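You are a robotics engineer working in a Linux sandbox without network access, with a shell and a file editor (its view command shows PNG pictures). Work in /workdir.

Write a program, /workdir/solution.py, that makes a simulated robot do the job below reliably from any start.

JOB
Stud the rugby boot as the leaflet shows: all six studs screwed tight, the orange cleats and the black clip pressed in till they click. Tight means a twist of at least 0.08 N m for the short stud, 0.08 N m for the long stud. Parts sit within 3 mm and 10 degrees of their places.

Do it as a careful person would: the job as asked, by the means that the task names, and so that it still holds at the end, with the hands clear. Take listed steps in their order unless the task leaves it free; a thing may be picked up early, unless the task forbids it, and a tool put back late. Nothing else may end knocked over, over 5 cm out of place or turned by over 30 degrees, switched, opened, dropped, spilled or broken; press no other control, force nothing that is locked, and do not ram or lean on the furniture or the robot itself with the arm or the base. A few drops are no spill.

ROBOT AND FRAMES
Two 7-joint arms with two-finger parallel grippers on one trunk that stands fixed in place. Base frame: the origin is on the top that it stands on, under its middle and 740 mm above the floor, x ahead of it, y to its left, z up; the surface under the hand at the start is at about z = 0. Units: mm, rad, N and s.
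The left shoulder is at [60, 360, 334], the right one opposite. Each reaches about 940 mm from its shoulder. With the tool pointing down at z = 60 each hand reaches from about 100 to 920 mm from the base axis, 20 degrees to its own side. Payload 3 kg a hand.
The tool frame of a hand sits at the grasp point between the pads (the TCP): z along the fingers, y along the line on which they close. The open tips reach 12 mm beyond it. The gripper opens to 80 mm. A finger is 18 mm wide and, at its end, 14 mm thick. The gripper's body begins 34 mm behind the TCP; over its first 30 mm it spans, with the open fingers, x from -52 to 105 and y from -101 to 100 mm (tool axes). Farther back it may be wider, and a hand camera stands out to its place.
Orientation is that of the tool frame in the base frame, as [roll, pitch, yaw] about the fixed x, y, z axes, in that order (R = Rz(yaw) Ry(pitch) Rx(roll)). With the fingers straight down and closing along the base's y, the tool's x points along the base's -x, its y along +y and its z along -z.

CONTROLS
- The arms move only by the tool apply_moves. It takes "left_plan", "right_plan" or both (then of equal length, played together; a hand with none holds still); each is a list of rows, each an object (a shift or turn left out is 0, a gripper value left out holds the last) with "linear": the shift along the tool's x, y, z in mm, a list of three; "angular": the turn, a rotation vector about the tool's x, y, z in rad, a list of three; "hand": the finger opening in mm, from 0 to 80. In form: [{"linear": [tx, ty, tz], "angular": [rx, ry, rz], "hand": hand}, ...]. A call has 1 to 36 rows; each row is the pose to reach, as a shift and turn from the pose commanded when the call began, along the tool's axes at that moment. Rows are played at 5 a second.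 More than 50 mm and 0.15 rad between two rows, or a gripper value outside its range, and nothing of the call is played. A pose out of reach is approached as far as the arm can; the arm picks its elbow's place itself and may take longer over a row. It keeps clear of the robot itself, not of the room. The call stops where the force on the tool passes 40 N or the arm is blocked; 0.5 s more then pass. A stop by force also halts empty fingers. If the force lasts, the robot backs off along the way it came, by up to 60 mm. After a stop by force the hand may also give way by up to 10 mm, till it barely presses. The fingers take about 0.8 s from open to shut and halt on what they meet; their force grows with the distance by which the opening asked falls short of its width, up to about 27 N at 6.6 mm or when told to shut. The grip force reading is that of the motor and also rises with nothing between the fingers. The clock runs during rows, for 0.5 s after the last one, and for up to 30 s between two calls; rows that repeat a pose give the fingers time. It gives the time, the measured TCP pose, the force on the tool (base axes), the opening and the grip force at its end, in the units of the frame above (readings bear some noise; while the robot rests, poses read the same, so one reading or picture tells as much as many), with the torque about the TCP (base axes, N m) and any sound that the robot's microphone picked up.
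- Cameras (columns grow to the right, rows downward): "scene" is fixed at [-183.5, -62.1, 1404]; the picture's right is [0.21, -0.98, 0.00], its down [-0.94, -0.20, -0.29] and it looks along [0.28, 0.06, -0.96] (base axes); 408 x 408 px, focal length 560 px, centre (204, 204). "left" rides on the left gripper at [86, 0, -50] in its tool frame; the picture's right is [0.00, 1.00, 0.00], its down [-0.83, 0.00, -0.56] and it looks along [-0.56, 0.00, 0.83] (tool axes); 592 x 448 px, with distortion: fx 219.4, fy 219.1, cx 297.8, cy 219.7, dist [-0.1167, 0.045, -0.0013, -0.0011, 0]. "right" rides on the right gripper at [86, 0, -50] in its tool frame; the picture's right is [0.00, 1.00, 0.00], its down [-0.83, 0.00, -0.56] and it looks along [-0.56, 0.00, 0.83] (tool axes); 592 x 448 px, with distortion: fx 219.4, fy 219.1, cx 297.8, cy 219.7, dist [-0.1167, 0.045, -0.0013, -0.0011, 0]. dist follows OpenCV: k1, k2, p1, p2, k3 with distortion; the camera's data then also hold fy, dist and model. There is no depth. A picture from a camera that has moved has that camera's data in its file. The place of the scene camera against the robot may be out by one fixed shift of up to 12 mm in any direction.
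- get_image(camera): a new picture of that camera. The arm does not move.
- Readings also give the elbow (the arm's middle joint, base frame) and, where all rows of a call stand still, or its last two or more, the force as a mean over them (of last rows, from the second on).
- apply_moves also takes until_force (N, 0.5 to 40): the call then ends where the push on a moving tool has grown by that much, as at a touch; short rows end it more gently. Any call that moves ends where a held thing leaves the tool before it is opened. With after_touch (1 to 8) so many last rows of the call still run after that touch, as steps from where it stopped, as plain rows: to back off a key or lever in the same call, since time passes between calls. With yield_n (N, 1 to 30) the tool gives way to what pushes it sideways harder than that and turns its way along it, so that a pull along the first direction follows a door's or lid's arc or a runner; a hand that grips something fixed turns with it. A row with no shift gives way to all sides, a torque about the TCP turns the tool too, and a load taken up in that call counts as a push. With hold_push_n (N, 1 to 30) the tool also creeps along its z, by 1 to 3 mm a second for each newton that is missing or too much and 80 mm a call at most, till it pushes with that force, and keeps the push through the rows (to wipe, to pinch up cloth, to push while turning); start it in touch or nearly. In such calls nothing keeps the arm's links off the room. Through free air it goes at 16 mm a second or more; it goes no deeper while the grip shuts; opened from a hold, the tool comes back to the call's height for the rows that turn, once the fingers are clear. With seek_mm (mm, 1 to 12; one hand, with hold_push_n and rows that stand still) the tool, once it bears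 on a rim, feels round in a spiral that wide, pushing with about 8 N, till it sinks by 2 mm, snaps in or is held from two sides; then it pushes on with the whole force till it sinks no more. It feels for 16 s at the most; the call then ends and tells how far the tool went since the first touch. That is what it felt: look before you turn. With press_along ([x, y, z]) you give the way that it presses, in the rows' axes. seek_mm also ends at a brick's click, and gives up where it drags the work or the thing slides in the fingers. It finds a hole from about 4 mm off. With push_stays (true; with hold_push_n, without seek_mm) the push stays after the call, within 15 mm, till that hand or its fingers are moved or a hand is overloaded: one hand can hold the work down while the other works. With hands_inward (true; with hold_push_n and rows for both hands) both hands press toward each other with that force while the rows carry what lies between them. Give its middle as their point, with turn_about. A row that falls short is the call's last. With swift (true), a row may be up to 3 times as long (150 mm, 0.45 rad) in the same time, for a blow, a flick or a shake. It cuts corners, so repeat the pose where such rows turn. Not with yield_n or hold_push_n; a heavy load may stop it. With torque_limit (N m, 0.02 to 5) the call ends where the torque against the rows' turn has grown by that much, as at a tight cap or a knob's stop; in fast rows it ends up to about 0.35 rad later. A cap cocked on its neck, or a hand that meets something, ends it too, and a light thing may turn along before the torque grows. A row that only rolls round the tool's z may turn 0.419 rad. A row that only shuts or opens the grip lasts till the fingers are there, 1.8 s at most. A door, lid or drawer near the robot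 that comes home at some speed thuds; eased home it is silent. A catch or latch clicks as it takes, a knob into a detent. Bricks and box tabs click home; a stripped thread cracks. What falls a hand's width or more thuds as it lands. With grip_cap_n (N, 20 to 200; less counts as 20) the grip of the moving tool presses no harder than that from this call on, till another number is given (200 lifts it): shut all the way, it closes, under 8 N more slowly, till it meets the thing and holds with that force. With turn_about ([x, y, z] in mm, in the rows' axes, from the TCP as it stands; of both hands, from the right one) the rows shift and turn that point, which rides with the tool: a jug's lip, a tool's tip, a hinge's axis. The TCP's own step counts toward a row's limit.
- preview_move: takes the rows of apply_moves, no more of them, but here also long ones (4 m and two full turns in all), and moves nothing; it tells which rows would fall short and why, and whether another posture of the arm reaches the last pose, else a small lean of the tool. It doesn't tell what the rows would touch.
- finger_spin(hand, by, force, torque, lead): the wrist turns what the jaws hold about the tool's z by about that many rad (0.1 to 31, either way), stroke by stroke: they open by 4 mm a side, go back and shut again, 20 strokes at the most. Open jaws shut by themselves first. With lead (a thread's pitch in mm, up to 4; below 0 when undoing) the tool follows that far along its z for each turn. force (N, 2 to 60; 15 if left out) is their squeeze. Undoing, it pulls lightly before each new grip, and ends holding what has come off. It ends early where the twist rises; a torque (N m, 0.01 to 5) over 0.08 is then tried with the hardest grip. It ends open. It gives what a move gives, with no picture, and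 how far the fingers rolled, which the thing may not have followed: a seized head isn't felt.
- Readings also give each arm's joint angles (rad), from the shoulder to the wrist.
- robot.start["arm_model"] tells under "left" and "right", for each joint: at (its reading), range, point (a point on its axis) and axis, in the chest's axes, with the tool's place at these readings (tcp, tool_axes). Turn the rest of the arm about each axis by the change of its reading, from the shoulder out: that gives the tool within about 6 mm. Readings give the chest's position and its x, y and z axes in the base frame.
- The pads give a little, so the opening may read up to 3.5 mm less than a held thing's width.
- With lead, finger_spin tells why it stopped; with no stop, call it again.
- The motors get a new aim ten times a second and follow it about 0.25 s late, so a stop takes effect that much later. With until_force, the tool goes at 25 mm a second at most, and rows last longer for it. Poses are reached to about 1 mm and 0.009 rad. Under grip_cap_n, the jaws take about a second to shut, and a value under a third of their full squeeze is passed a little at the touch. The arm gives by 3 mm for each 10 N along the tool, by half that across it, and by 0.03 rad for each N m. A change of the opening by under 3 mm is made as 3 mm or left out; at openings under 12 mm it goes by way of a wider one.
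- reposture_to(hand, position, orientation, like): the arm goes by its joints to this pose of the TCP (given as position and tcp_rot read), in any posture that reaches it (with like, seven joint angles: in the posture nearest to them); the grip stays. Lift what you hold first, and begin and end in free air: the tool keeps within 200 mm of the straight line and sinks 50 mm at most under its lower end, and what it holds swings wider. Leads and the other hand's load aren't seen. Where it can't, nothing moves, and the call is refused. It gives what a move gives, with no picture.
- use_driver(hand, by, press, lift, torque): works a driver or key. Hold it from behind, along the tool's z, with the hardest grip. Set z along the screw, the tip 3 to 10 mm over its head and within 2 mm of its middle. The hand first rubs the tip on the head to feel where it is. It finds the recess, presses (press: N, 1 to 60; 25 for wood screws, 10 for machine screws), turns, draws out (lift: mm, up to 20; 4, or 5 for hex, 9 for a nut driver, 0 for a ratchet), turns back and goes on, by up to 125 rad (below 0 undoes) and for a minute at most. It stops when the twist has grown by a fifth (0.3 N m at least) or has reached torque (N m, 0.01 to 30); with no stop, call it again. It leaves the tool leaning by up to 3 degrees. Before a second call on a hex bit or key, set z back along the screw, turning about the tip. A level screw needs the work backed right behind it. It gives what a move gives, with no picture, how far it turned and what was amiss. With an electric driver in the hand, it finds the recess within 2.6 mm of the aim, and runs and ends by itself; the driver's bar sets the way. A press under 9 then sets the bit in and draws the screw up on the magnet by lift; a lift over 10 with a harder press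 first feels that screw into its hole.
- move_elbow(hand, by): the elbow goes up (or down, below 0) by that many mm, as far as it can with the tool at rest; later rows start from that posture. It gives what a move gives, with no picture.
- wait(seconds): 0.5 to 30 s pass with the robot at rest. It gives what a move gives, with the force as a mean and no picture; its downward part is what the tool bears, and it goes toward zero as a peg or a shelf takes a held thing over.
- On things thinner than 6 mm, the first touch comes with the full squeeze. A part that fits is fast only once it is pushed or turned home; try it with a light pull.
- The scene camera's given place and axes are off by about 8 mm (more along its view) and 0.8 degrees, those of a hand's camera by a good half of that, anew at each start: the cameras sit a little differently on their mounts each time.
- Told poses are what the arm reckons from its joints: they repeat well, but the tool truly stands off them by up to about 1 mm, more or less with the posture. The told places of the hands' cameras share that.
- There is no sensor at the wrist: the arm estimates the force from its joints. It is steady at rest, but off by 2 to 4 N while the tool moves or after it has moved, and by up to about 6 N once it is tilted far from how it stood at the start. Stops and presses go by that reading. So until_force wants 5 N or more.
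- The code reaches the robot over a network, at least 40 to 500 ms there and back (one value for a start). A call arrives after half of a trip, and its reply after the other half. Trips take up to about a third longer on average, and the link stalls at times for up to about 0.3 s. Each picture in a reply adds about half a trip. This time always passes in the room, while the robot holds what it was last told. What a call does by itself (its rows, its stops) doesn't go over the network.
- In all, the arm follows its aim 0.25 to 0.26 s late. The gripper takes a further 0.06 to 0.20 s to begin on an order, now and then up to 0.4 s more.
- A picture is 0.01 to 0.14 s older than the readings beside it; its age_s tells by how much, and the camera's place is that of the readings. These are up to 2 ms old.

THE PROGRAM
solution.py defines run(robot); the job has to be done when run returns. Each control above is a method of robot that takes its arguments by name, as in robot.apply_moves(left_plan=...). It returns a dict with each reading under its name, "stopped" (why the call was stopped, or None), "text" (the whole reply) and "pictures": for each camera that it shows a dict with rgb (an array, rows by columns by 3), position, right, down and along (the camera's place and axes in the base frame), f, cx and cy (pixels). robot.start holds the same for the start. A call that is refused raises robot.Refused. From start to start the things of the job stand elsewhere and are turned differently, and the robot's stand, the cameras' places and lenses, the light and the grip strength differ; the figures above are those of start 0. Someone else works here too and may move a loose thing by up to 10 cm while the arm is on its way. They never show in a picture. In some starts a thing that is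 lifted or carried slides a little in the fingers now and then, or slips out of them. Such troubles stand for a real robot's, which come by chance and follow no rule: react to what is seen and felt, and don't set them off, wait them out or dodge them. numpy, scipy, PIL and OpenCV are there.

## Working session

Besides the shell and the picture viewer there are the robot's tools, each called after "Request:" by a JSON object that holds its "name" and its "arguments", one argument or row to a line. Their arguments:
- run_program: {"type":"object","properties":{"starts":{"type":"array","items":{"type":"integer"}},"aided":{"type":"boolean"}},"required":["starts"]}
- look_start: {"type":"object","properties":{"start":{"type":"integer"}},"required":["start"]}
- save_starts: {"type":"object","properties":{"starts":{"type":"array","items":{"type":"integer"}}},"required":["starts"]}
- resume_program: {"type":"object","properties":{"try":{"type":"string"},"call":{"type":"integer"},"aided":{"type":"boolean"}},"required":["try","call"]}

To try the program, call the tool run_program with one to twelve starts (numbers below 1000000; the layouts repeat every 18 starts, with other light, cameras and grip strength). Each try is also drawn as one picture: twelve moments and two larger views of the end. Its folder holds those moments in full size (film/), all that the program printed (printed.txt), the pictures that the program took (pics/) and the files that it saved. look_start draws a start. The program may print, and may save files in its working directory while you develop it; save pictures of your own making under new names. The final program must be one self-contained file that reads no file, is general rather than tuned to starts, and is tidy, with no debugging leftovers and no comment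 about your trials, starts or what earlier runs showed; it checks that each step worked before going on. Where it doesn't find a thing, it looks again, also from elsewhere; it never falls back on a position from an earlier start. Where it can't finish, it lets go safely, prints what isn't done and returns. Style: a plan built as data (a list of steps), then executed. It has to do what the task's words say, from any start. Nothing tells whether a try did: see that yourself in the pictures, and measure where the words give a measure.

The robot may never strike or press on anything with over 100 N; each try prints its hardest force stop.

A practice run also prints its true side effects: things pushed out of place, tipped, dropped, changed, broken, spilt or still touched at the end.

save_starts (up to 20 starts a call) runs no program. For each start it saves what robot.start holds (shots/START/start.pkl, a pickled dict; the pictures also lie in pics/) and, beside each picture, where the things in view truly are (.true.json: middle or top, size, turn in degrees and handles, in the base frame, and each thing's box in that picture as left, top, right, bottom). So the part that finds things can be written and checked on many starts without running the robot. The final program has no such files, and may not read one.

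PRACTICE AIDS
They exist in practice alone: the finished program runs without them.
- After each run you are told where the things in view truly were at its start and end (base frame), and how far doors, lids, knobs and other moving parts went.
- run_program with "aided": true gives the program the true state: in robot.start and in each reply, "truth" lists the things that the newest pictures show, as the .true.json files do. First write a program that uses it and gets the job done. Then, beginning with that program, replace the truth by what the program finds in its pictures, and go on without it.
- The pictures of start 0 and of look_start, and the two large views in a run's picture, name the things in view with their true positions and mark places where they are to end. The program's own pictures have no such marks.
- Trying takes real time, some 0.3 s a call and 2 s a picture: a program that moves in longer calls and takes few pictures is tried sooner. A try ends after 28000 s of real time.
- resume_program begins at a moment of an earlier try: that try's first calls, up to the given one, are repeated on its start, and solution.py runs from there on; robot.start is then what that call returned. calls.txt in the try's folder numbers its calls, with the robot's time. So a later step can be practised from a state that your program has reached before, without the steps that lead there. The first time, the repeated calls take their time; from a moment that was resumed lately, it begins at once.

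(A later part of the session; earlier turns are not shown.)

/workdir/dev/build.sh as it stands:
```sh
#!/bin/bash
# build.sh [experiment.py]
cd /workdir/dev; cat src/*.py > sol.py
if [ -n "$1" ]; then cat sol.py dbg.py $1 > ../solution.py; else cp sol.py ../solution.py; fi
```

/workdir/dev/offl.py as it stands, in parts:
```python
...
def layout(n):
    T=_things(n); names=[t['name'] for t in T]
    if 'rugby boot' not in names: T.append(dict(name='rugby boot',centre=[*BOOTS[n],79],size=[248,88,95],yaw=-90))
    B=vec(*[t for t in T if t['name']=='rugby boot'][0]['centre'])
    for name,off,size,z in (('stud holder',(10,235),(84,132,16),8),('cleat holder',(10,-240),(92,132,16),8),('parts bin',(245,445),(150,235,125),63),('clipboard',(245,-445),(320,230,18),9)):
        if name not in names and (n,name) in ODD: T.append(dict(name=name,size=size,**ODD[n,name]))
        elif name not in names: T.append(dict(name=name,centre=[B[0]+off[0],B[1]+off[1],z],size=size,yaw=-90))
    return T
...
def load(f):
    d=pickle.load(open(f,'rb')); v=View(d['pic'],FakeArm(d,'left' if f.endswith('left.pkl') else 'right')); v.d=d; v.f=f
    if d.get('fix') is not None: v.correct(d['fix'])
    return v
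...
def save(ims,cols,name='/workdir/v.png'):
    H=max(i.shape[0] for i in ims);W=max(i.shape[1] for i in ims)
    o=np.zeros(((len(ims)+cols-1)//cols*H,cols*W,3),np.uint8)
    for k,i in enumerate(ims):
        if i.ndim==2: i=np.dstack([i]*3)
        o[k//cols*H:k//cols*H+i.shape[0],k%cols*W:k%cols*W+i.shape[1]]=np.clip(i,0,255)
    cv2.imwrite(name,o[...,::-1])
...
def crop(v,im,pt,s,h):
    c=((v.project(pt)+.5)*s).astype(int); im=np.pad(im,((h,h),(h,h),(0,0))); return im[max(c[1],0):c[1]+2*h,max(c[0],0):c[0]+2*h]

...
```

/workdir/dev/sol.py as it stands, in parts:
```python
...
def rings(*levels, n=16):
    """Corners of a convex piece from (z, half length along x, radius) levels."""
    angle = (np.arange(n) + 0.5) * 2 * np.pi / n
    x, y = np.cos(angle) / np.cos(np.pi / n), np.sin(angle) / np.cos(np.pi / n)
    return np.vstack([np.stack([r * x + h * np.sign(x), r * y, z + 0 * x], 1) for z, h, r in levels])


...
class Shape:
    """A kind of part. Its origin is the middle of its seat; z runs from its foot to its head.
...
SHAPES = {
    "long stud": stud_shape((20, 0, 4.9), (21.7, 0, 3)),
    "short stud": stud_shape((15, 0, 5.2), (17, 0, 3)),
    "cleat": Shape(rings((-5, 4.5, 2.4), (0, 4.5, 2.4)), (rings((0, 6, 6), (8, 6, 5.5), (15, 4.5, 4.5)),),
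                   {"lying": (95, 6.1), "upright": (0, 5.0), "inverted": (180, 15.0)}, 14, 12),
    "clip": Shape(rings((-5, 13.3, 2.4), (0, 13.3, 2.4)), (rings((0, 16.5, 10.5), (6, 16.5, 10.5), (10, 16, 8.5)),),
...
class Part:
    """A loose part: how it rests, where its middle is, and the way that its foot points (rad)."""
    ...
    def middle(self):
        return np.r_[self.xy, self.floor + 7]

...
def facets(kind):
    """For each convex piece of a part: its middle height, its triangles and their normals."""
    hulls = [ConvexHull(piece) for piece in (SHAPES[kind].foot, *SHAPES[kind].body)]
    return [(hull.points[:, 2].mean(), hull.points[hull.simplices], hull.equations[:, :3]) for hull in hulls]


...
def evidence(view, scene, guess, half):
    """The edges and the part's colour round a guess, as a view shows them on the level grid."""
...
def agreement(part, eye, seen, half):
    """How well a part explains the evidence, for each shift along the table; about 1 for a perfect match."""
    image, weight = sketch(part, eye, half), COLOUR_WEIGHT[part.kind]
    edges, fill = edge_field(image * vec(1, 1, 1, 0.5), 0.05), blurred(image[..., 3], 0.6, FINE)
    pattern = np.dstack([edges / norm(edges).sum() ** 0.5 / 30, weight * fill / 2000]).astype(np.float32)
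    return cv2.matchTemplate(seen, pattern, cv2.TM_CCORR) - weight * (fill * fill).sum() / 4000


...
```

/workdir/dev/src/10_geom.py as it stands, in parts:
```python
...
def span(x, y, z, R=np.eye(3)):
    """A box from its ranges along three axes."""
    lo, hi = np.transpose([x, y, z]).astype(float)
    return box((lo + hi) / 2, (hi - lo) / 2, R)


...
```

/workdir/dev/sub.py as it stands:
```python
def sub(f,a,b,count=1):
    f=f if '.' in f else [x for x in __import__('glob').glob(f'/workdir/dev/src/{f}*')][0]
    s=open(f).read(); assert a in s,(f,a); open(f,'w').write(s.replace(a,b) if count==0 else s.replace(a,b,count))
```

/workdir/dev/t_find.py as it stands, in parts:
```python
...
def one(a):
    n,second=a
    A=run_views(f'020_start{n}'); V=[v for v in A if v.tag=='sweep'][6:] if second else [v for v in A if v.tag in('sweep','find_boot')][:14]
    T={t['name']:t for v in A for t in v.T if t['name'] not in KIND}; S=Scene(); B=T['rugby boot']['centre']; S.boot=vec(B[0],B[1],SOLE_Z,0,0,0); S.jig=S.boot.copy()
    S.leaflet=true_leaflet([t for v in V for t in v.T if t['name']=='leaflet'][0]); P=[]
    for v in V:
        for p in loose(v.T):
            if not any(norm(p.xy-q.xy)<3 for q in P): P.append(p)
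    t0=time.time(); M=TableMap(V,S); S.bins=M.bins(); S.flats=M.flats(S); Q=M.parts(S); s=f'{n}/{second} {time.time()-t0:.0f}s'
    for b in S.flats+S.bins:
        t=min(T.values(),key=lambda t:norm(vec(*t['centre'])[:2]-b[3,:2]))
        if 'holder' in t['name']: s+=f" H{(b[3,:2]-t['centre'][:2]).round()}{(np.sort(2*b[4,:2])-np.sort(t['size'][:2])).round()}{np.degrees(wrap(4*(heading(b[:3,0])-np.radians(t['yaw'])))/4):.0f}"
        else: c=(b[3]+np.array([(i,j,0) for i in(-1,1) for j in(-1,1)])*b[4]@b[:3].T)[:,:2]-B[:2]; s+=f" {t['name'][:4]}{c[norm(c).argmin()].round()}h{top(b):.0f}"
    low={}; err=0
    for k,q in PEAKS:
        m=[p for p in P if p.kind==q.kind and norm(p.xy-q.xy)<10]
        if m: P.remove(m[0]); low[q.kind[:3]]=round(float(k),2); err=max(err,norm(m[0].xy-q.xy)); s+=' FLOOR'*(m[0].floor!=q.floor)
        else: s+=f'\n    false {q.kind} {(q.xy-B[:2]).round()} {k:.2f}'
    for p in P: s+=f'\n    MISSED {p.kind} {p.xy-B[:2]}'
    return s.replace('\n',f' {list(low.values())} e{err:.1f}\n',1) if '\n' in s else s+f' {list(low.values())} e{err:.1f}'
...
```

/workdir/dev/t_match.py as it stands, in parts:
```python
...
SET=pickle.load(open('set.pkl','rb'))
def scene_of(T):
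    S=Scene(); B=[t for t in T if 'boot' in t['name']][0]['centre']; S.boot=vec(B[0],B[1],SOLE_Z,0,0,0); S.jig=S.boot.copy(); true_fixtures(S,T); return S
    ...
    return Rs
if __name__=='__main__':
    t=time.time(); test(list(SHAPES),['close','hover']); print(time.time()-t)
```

```bash
cd /workdir/dev; sed -i "s/s+=' FLOOR'\*(m\[0\].floor!=q.floor)/s+=' FLOOR'*bool(m[0].floor!=q.floor)/" t_find.py; python - <<'E'
from sub import sub
sub('60','span((-48, 48), (-117, 123), (0, 12))','span((-47, 44), (-128, 128), (0, 12))')
E
./build.sh; time python t_find.py "(0,)"
```

```text
18/0 15s H[-1. -3.][-0.  2.]0 H[-1.  0.][4. 2.]0 clip[ 124. -291.]h4 part[120. 343.]h135 [0.7, 0.78, 0.83, 0.56] e4.4
    false short stud [-43. 285.] 0.26
    false short stud [ -45. -295.] 0.24
    false short stud [ 38. 285.] 0.23
    false short stud [  41. -295.] 0.21
    false short stud [  62. -295.] 0.21
19/0 15s H[0. 0.][2. 2.]1 H[-1.  0.][-2.  0.]0 clip[ 125. -297.]h4 part[123. 351.]h135 [0.82, 0.79, 0.75, 0.68] e5.2
    false short stud [ -43. -291.] 0.27
    false short stud [  24. -291.] 0.23
20/0 18s H[-1. -4.][-2.  2.]0 H[-2. -1.][2. 0.]0 clip[ 124. -295.]h4 part[122. 353.]h135 [0.8, 0.88, 0.82, 0.75] e3.9
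    false short stud [ -39. -295.] 0.29
    false short stud [  27. -295.] 0.26
    false short stud [236. 312.] 0.23
    false short stud [-43. 283.] 0.21
    false short stud [ 25. 283.] 0.21
23/0 17s H[-1. -1.][2. 2.]0 H[ 0. -1.][0. 0.]0 clip[ 128. -323.]h4 part[120. 357.]h135 [0.8, 0.87, 0.78, 0.75] e4.0
    false short stud [-43. 283.] 0.34
24/0 17s H[-1. -1.][-0.  2.]0 H[-1.  1.][-2.  2.]0 clip[ 124. -295.]h4 part[122. 359.]h135 [0.91, 0.67, 0.77, 0.73] e2.9
    false short stud [-17. 283.] 0.26
    false short stud [-42. 283.] 0.24
25/0 17s H[-1. -1.][0. 2.]0 H[-2.  2.][0. 0.]0 clip[ 128. -321.]h4 part[122. 357.]h135 [0.74, 0.77, 0.78, 0.68] e8.3
    false short stud [ 138. -307.] 0.94
    false short stud [ -5. 285.] 0.26
    false short stud [-40. 285.] 0.21
26/0 15s H[ 0. -3.][0. 2.]0 H[ 0. -2.][0. 2.]0 clip[ 125. -295.]h4 part[127. 355.]h135 [0.89, 0.79, 0.69, 0.69] e4.7
    false short stud [ 40. 281.] 0.26
    false short stud [ 61. 281.] 0.25
    false short stud [-37. 281.] 0.24
    false short stud [ 12. 281.] 0.24
    false short stud [ -42. -295.] 0.23
    false short stud [  34. -295.] 0.21
30/0 18s H[-2.  1.][2. 2.]0 H[0. 1.][-2.  0.]0 clip[ 126. -297.]h4 part[124. 357.]h135 [0.71, 0.74, 0.75, 0.65] e4.7
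    false short stud [-41. 283.] 0.39
31/0 17s H[-1.  3.][2. 4.]-1 H[0. 0.][2. 0.]0 clip[ 126. -295.]h4 part[124. 359.]h135 [0.87, 0.88, 0.83, 0.71] e4.2
    false short stud [ -37. -293.] 0.27
    false short stud [  25. -293.] 0.22
32/0 16s H[-1.  1.][2. 2.]0 H[0. 0.][-2.  0.]0 clip[ 122. -291.]h4 part[124. 357.]h135 [0.8, 0.66, 0.8, 0.49] e6.3
33/0 15s H[-1.  1.][-2.  2.]0 H[ 0. -1.][0. 0.]0 clip[ 128. -291.]h4 part[122. 359.]h135 [0.83, 0.6, 0.78, 0.73] e4.2
    false short stud [-43. 283.] 0.28
    false short stud [ -37. -293.] 0.26
    false short stud [  3. 283.] 0.24
    false short stud [ 62. 283.] 0.22
    false short stud [  37. -293.] 0.21
35/0 17s H[-3.  1.][2. 2.]-0 H[-1. -1.][0. 2.]0 clip[ 124. -297.]h4 part[124. 357.]h135 [0.76, 0.8, 0.76, 0.67] e5.1
    false short stud [  -4. -293.] 0.22
    false short stud [  31. -293.] 0.21
    false short stud [ -39. -293.] 0.21
    false short stud [  59. -293.] 0.20
real	1m41.211s
user	3m11.006s
sys	0m5.518s
```

```bash
cd /workdir/dev; time python t_find.py "(1,)" | cut -c1-190; python t_match.py
```

```text
18/1 7s H[-2.  0.][2. 0.]0 H[-2.  0.][0. 0.]0 clip[ 124. -291.]h4 part[112. 357.]h135 [0.8, 0.63, 0.79, 0.47] e3.7
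19/1 8s H[-1.  0.][1. 1.]1 H[-1.  1.][0. 0.]0 clip[ 125. -293.]h4 part[119. 343.]h135 [0.87, 0.73, 0.74, 0.7] e4.7
20/1 8s H[-2. -4.][-2.  0.]0 H[-2. -1.][-2.  0.]0 clip[ 126. -297.]h4 part[124. 357.]h135 [0.71, 0.81, 0.78, 0.75] e4.7
23/1 8s H[-2.  0.][0. 0.]0 H[-0. -1.][-0. -0.]0 clip[ 126. -297.]h4 part[120. 357.]h135 [0.8, 0.66, 0.8, 0.77] e4.5
24/1 8s H[-2. -1.][0. 0.]0 H[-1.  1.][-2. -2.]0 clip[ 122. -293.]h4 part[124. 357.]h135 [0.59, 0.84, 0.75, 0.73] e3.9
25/1 8s H[-2.  1.][2. 0.]0 H[-1.  0.][-2. -2.]0 clip[ 126. -295.]h4 part[122. 359.]h135 [0.73, 0.74, 0.81, 0.65] e7.4
26/1 8s H[-1. -4.][-2.  0.]0 H[-1. -2.][0. 0.]0 clip[ 125. -295.]h4 part[123. 357.]h135 [0.9, 0.75, 0.58, 0.64] e4.5
30/1 9s H[-2.  0.][1. 1.]0 H[0. 1.][-2.  0.]0 clip[ 126. -295.]h4 part[124. 357.]h135 [0.58, 0.69, 0.77, 0.71] e3.9
31/1 8s H[0. 2.][2. 2.]0 H[ 0. -1.][0. 0.]0 clip[ 126. -293.]h4 part[124. 359.]h135 [0.85, 0.69, 0.77, 0.72] e3.7
32/1 9s H[-1.  2.][0. 2.]0 H[0. 1.][0. 0.]0 clip[ 124. -291.]h4 part[124. 359.]h135 [0.7, 0.76, 0.78, 0.63] e5.5
33/1 7s H[-1.  1.][-2.  2.]0 H[ 0. -2.][-2.  0.]0 clip[ 128. -291.]h4 part[116. 359.]h135 [0.73, 0.7, 0.72, 0.72] e3.3
35/1 8s H[-2.  0.][1. 2.]-0 H[-1. -2.][-2.  2.]0 clip[ 126. -293.]h4 part[124. 359.]h135 [0.7, 0.78, 0.76, 0.66] e4.3
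long stud close 25 / 25 yaw sd 1.0 d [-0.8   0.19] [1.05 0.86] score [1.56 1.71 1.96] lead [0.4  0.49 0.62] bad []
long stud hover 25 / 25 yaw sd 1.6 d [-0.74  0.14] [1.33 0.92] score [0.8  1.87 2.32] lead [0.8  1.87 2.31] bad []
short stud close 46 / 47 yaw sd 1.0 d [-0.49 -0.07] [0.91 0.86] score [1.16 1.27 1.43] lead [0.18 0.33 0.44] bad [(250, 1.25, 0.48)]
short stud hover 45 / 46 yaw sd 1.6 d [-0.57 -0.22] [0.84 0.93] score [1.   1.13 1.41] lead [1.01 1.12 1.4 ] bad [(251, 0.4, 0.4)]
cleat close 47 / 47 yaw sd 1.3 d [0.14 0.12] [0.98 1.03] score [2.28 2.43 2.7 ] lead [0.28 0.44 0.57] bad []
cleat hover 43 / 45 yaw sd 1.7 d [-0.33  0.2 ] [1.12 1.1 ] score [1.56 2.1  2.61] lead [1.56 2.07 2.63] bad [(5, 3.07, 3.06), (201, 2.55, 2.54)]
clip close 6 / 12 yaw sd 0.4 d [-0.58 -0.59] [0.94 0.84] score [5.41 5.59 6.67] lead [0.02 0.03 0.15] bad [(29, 6.99, 0.62), (63, 6.79, 0.28), (109, 7.3, 0.47), (182, 6.94, 0.56), (194, 6.39, 0.26), (236, 6.73, 0.33)]
clip hover 9 / 11 yaw sd 0.9 d [-0.22  0.17] [0.85 1.03] score [5.48 5.49 6.46] lead [5.36 5.47 6.46] bad [(52, 7.63, 7.5), (94, 6.85, 6.81)]
114.46796321868896
real	0m50.423s
user	1m27.165s
sys	0m10.640s
```

View /workdir/v.png

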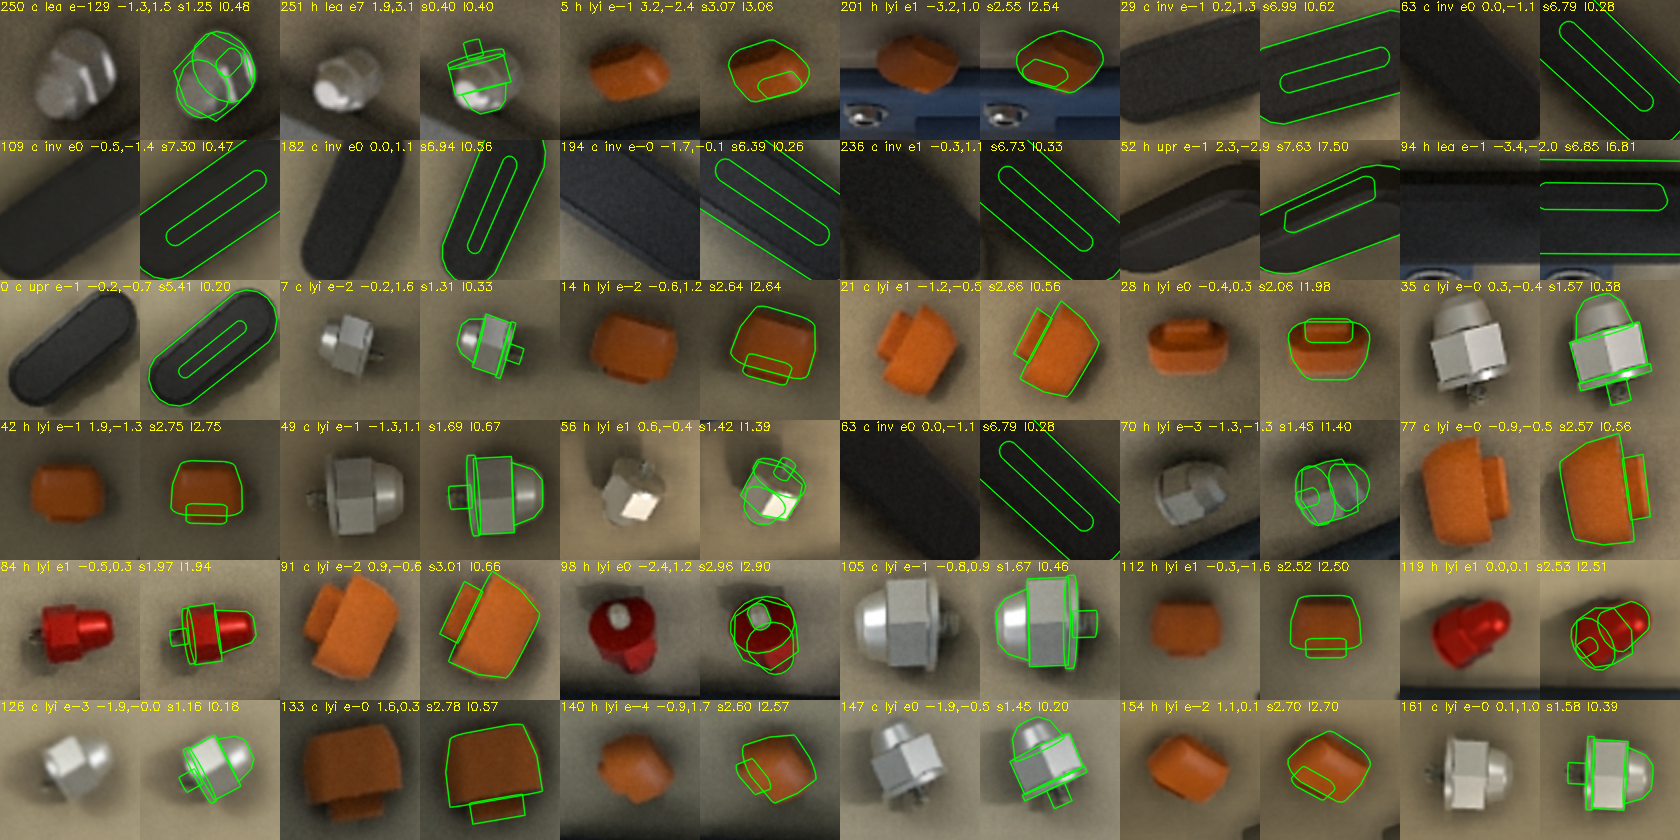

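```bash
cd /workdir/dev; cat > t_x.py <<'E'
exec(open('t_match.py').read().split("if __name__")[0])
K=[k for k,s in enumerate(SET) if s[2]['kind']=='clip']
print([(SET[k][1],SET[k][2]['rest']) for k in K])
print([t for t in layout(0) if 'clip' in t['name'] and 'board' not in t['name']])
def mk(h,r,h2,r2,z1,z2):
    return Shape(rings((-5, 13.3, 2.4), (0, 13.3, 2.4)), (rings((0, h, r), (z1, h, r), (z2, h2, r2)),),SHAPES['clip'].rests,5,21)
def ev(a):
    SHAPES['clip']=mk(*a); facets.cache_clear(); out=[]
    for k in K:
        f,tag,p,T=SET[k]; v=load(f); p=Part(**p); S=scene_of(T)
        seen=evidence(v,S,p,46); out.append(max(agreement(replace(p,yaw=p.yaw+d),v.p,seen,42).max() for d in(-.02,0,.02)))
    return a,round(np.mean(out),3)
with Pool(2) as pool:
    for r in pool.map(ev,[(16.5,10.5,16,8.5,6,10),(16.5,10,16,8.5,6,10),(16,10,16,8.5,6,10),(16,10.5,16,8.5,6,10),(17,10,17,8.5,6,10),(17,9.5,17,8,6,10),(16.5,10,16,8.5,4,8),(16.5,10,16,8.5,7,9),(16.5,10,16,8.5,5,7),(16.5,10,16.5,9.5,6,8),(16.5,9.5,16,8.5,6,10),(16.5,10,15,8,5,10)]): print(r)
ims=[]
for k in K:
    f,tag,p,T=SET[k]
    if tag=='close': continue
    v=load(f); p=Part(**p); im=cv2.resize(np.sqrt(v.rgb/255)*300,None,fx=2,fy=2,interpolation=cv2.INTER_CUBIC).clip(0,255).astype(np.uint8); ims.append(crop(v,im,p.middle(),2,150))
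save(ims,4)
E
python t_x.py
```

```text
[('close', 'upright'), ('hover', 'upright'), ('close', 'upright'), ('hover', 'upright'), ('close', 'upright'), ('hover', 'upright'), ('close', 'upright'), ('hover', 'upright'), ('close', 'leaning'), ('hover', 'leaning'), ('close', 'upright'), ('hover', 'upright'), ('close', 'leaning'), ('close', 'leaning'), ('hover', 'leaning'), ('close', 'upright'), ('hover', 'upright'), ('close', 'upright'), ('hover', 'upright'), ('close', 'upright'), ('hover', 'upright'), ('close', 'upright'), ('hover', 'upright')]
[{'name': 'shank clip', 'centre': [50.0, -191.0, 8.0], 'size': [54.0, 21.0, 15.0], 'yaw': 151.0, 'tilt': 0, 'foot_top_z': [0.0, 15.0]}]
((16.5, 10.5, 16, 8.5, 6, 10), np.float32(6.521))
((16.5, 10, 16, 8.5, 6, 10), np.float32(6.197))
((16, 10, 16, 8.5, 6, 10), np.float32(6.076))
((16, 10.5, 16, 8.5, 6, 10), np.float32(6.42))
((17, 10, 17, 8.5, 6, 10), np.float32(6.344))
((17, 9.5, 17, 8, 6, 10), np.float32(5.957))
((16.5, 10, 16, 8.5, 4, 8), np.float32(5.694))
((16.5, 10, 16, 8.5, 7, 9), np.float32(6.311))
((16.5, 10, 16, 8.5, 5, 7), np.float32(5.746))
((16.5, 10, 16.5, 9.5, 6, 8), np.float32(6.328))
((16.5, 9.5, 16, 8.5, 6, 10), np.float32(5.87))
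((16.5, 10, 15, 8, 5, 10), np.float32(6.007))
```

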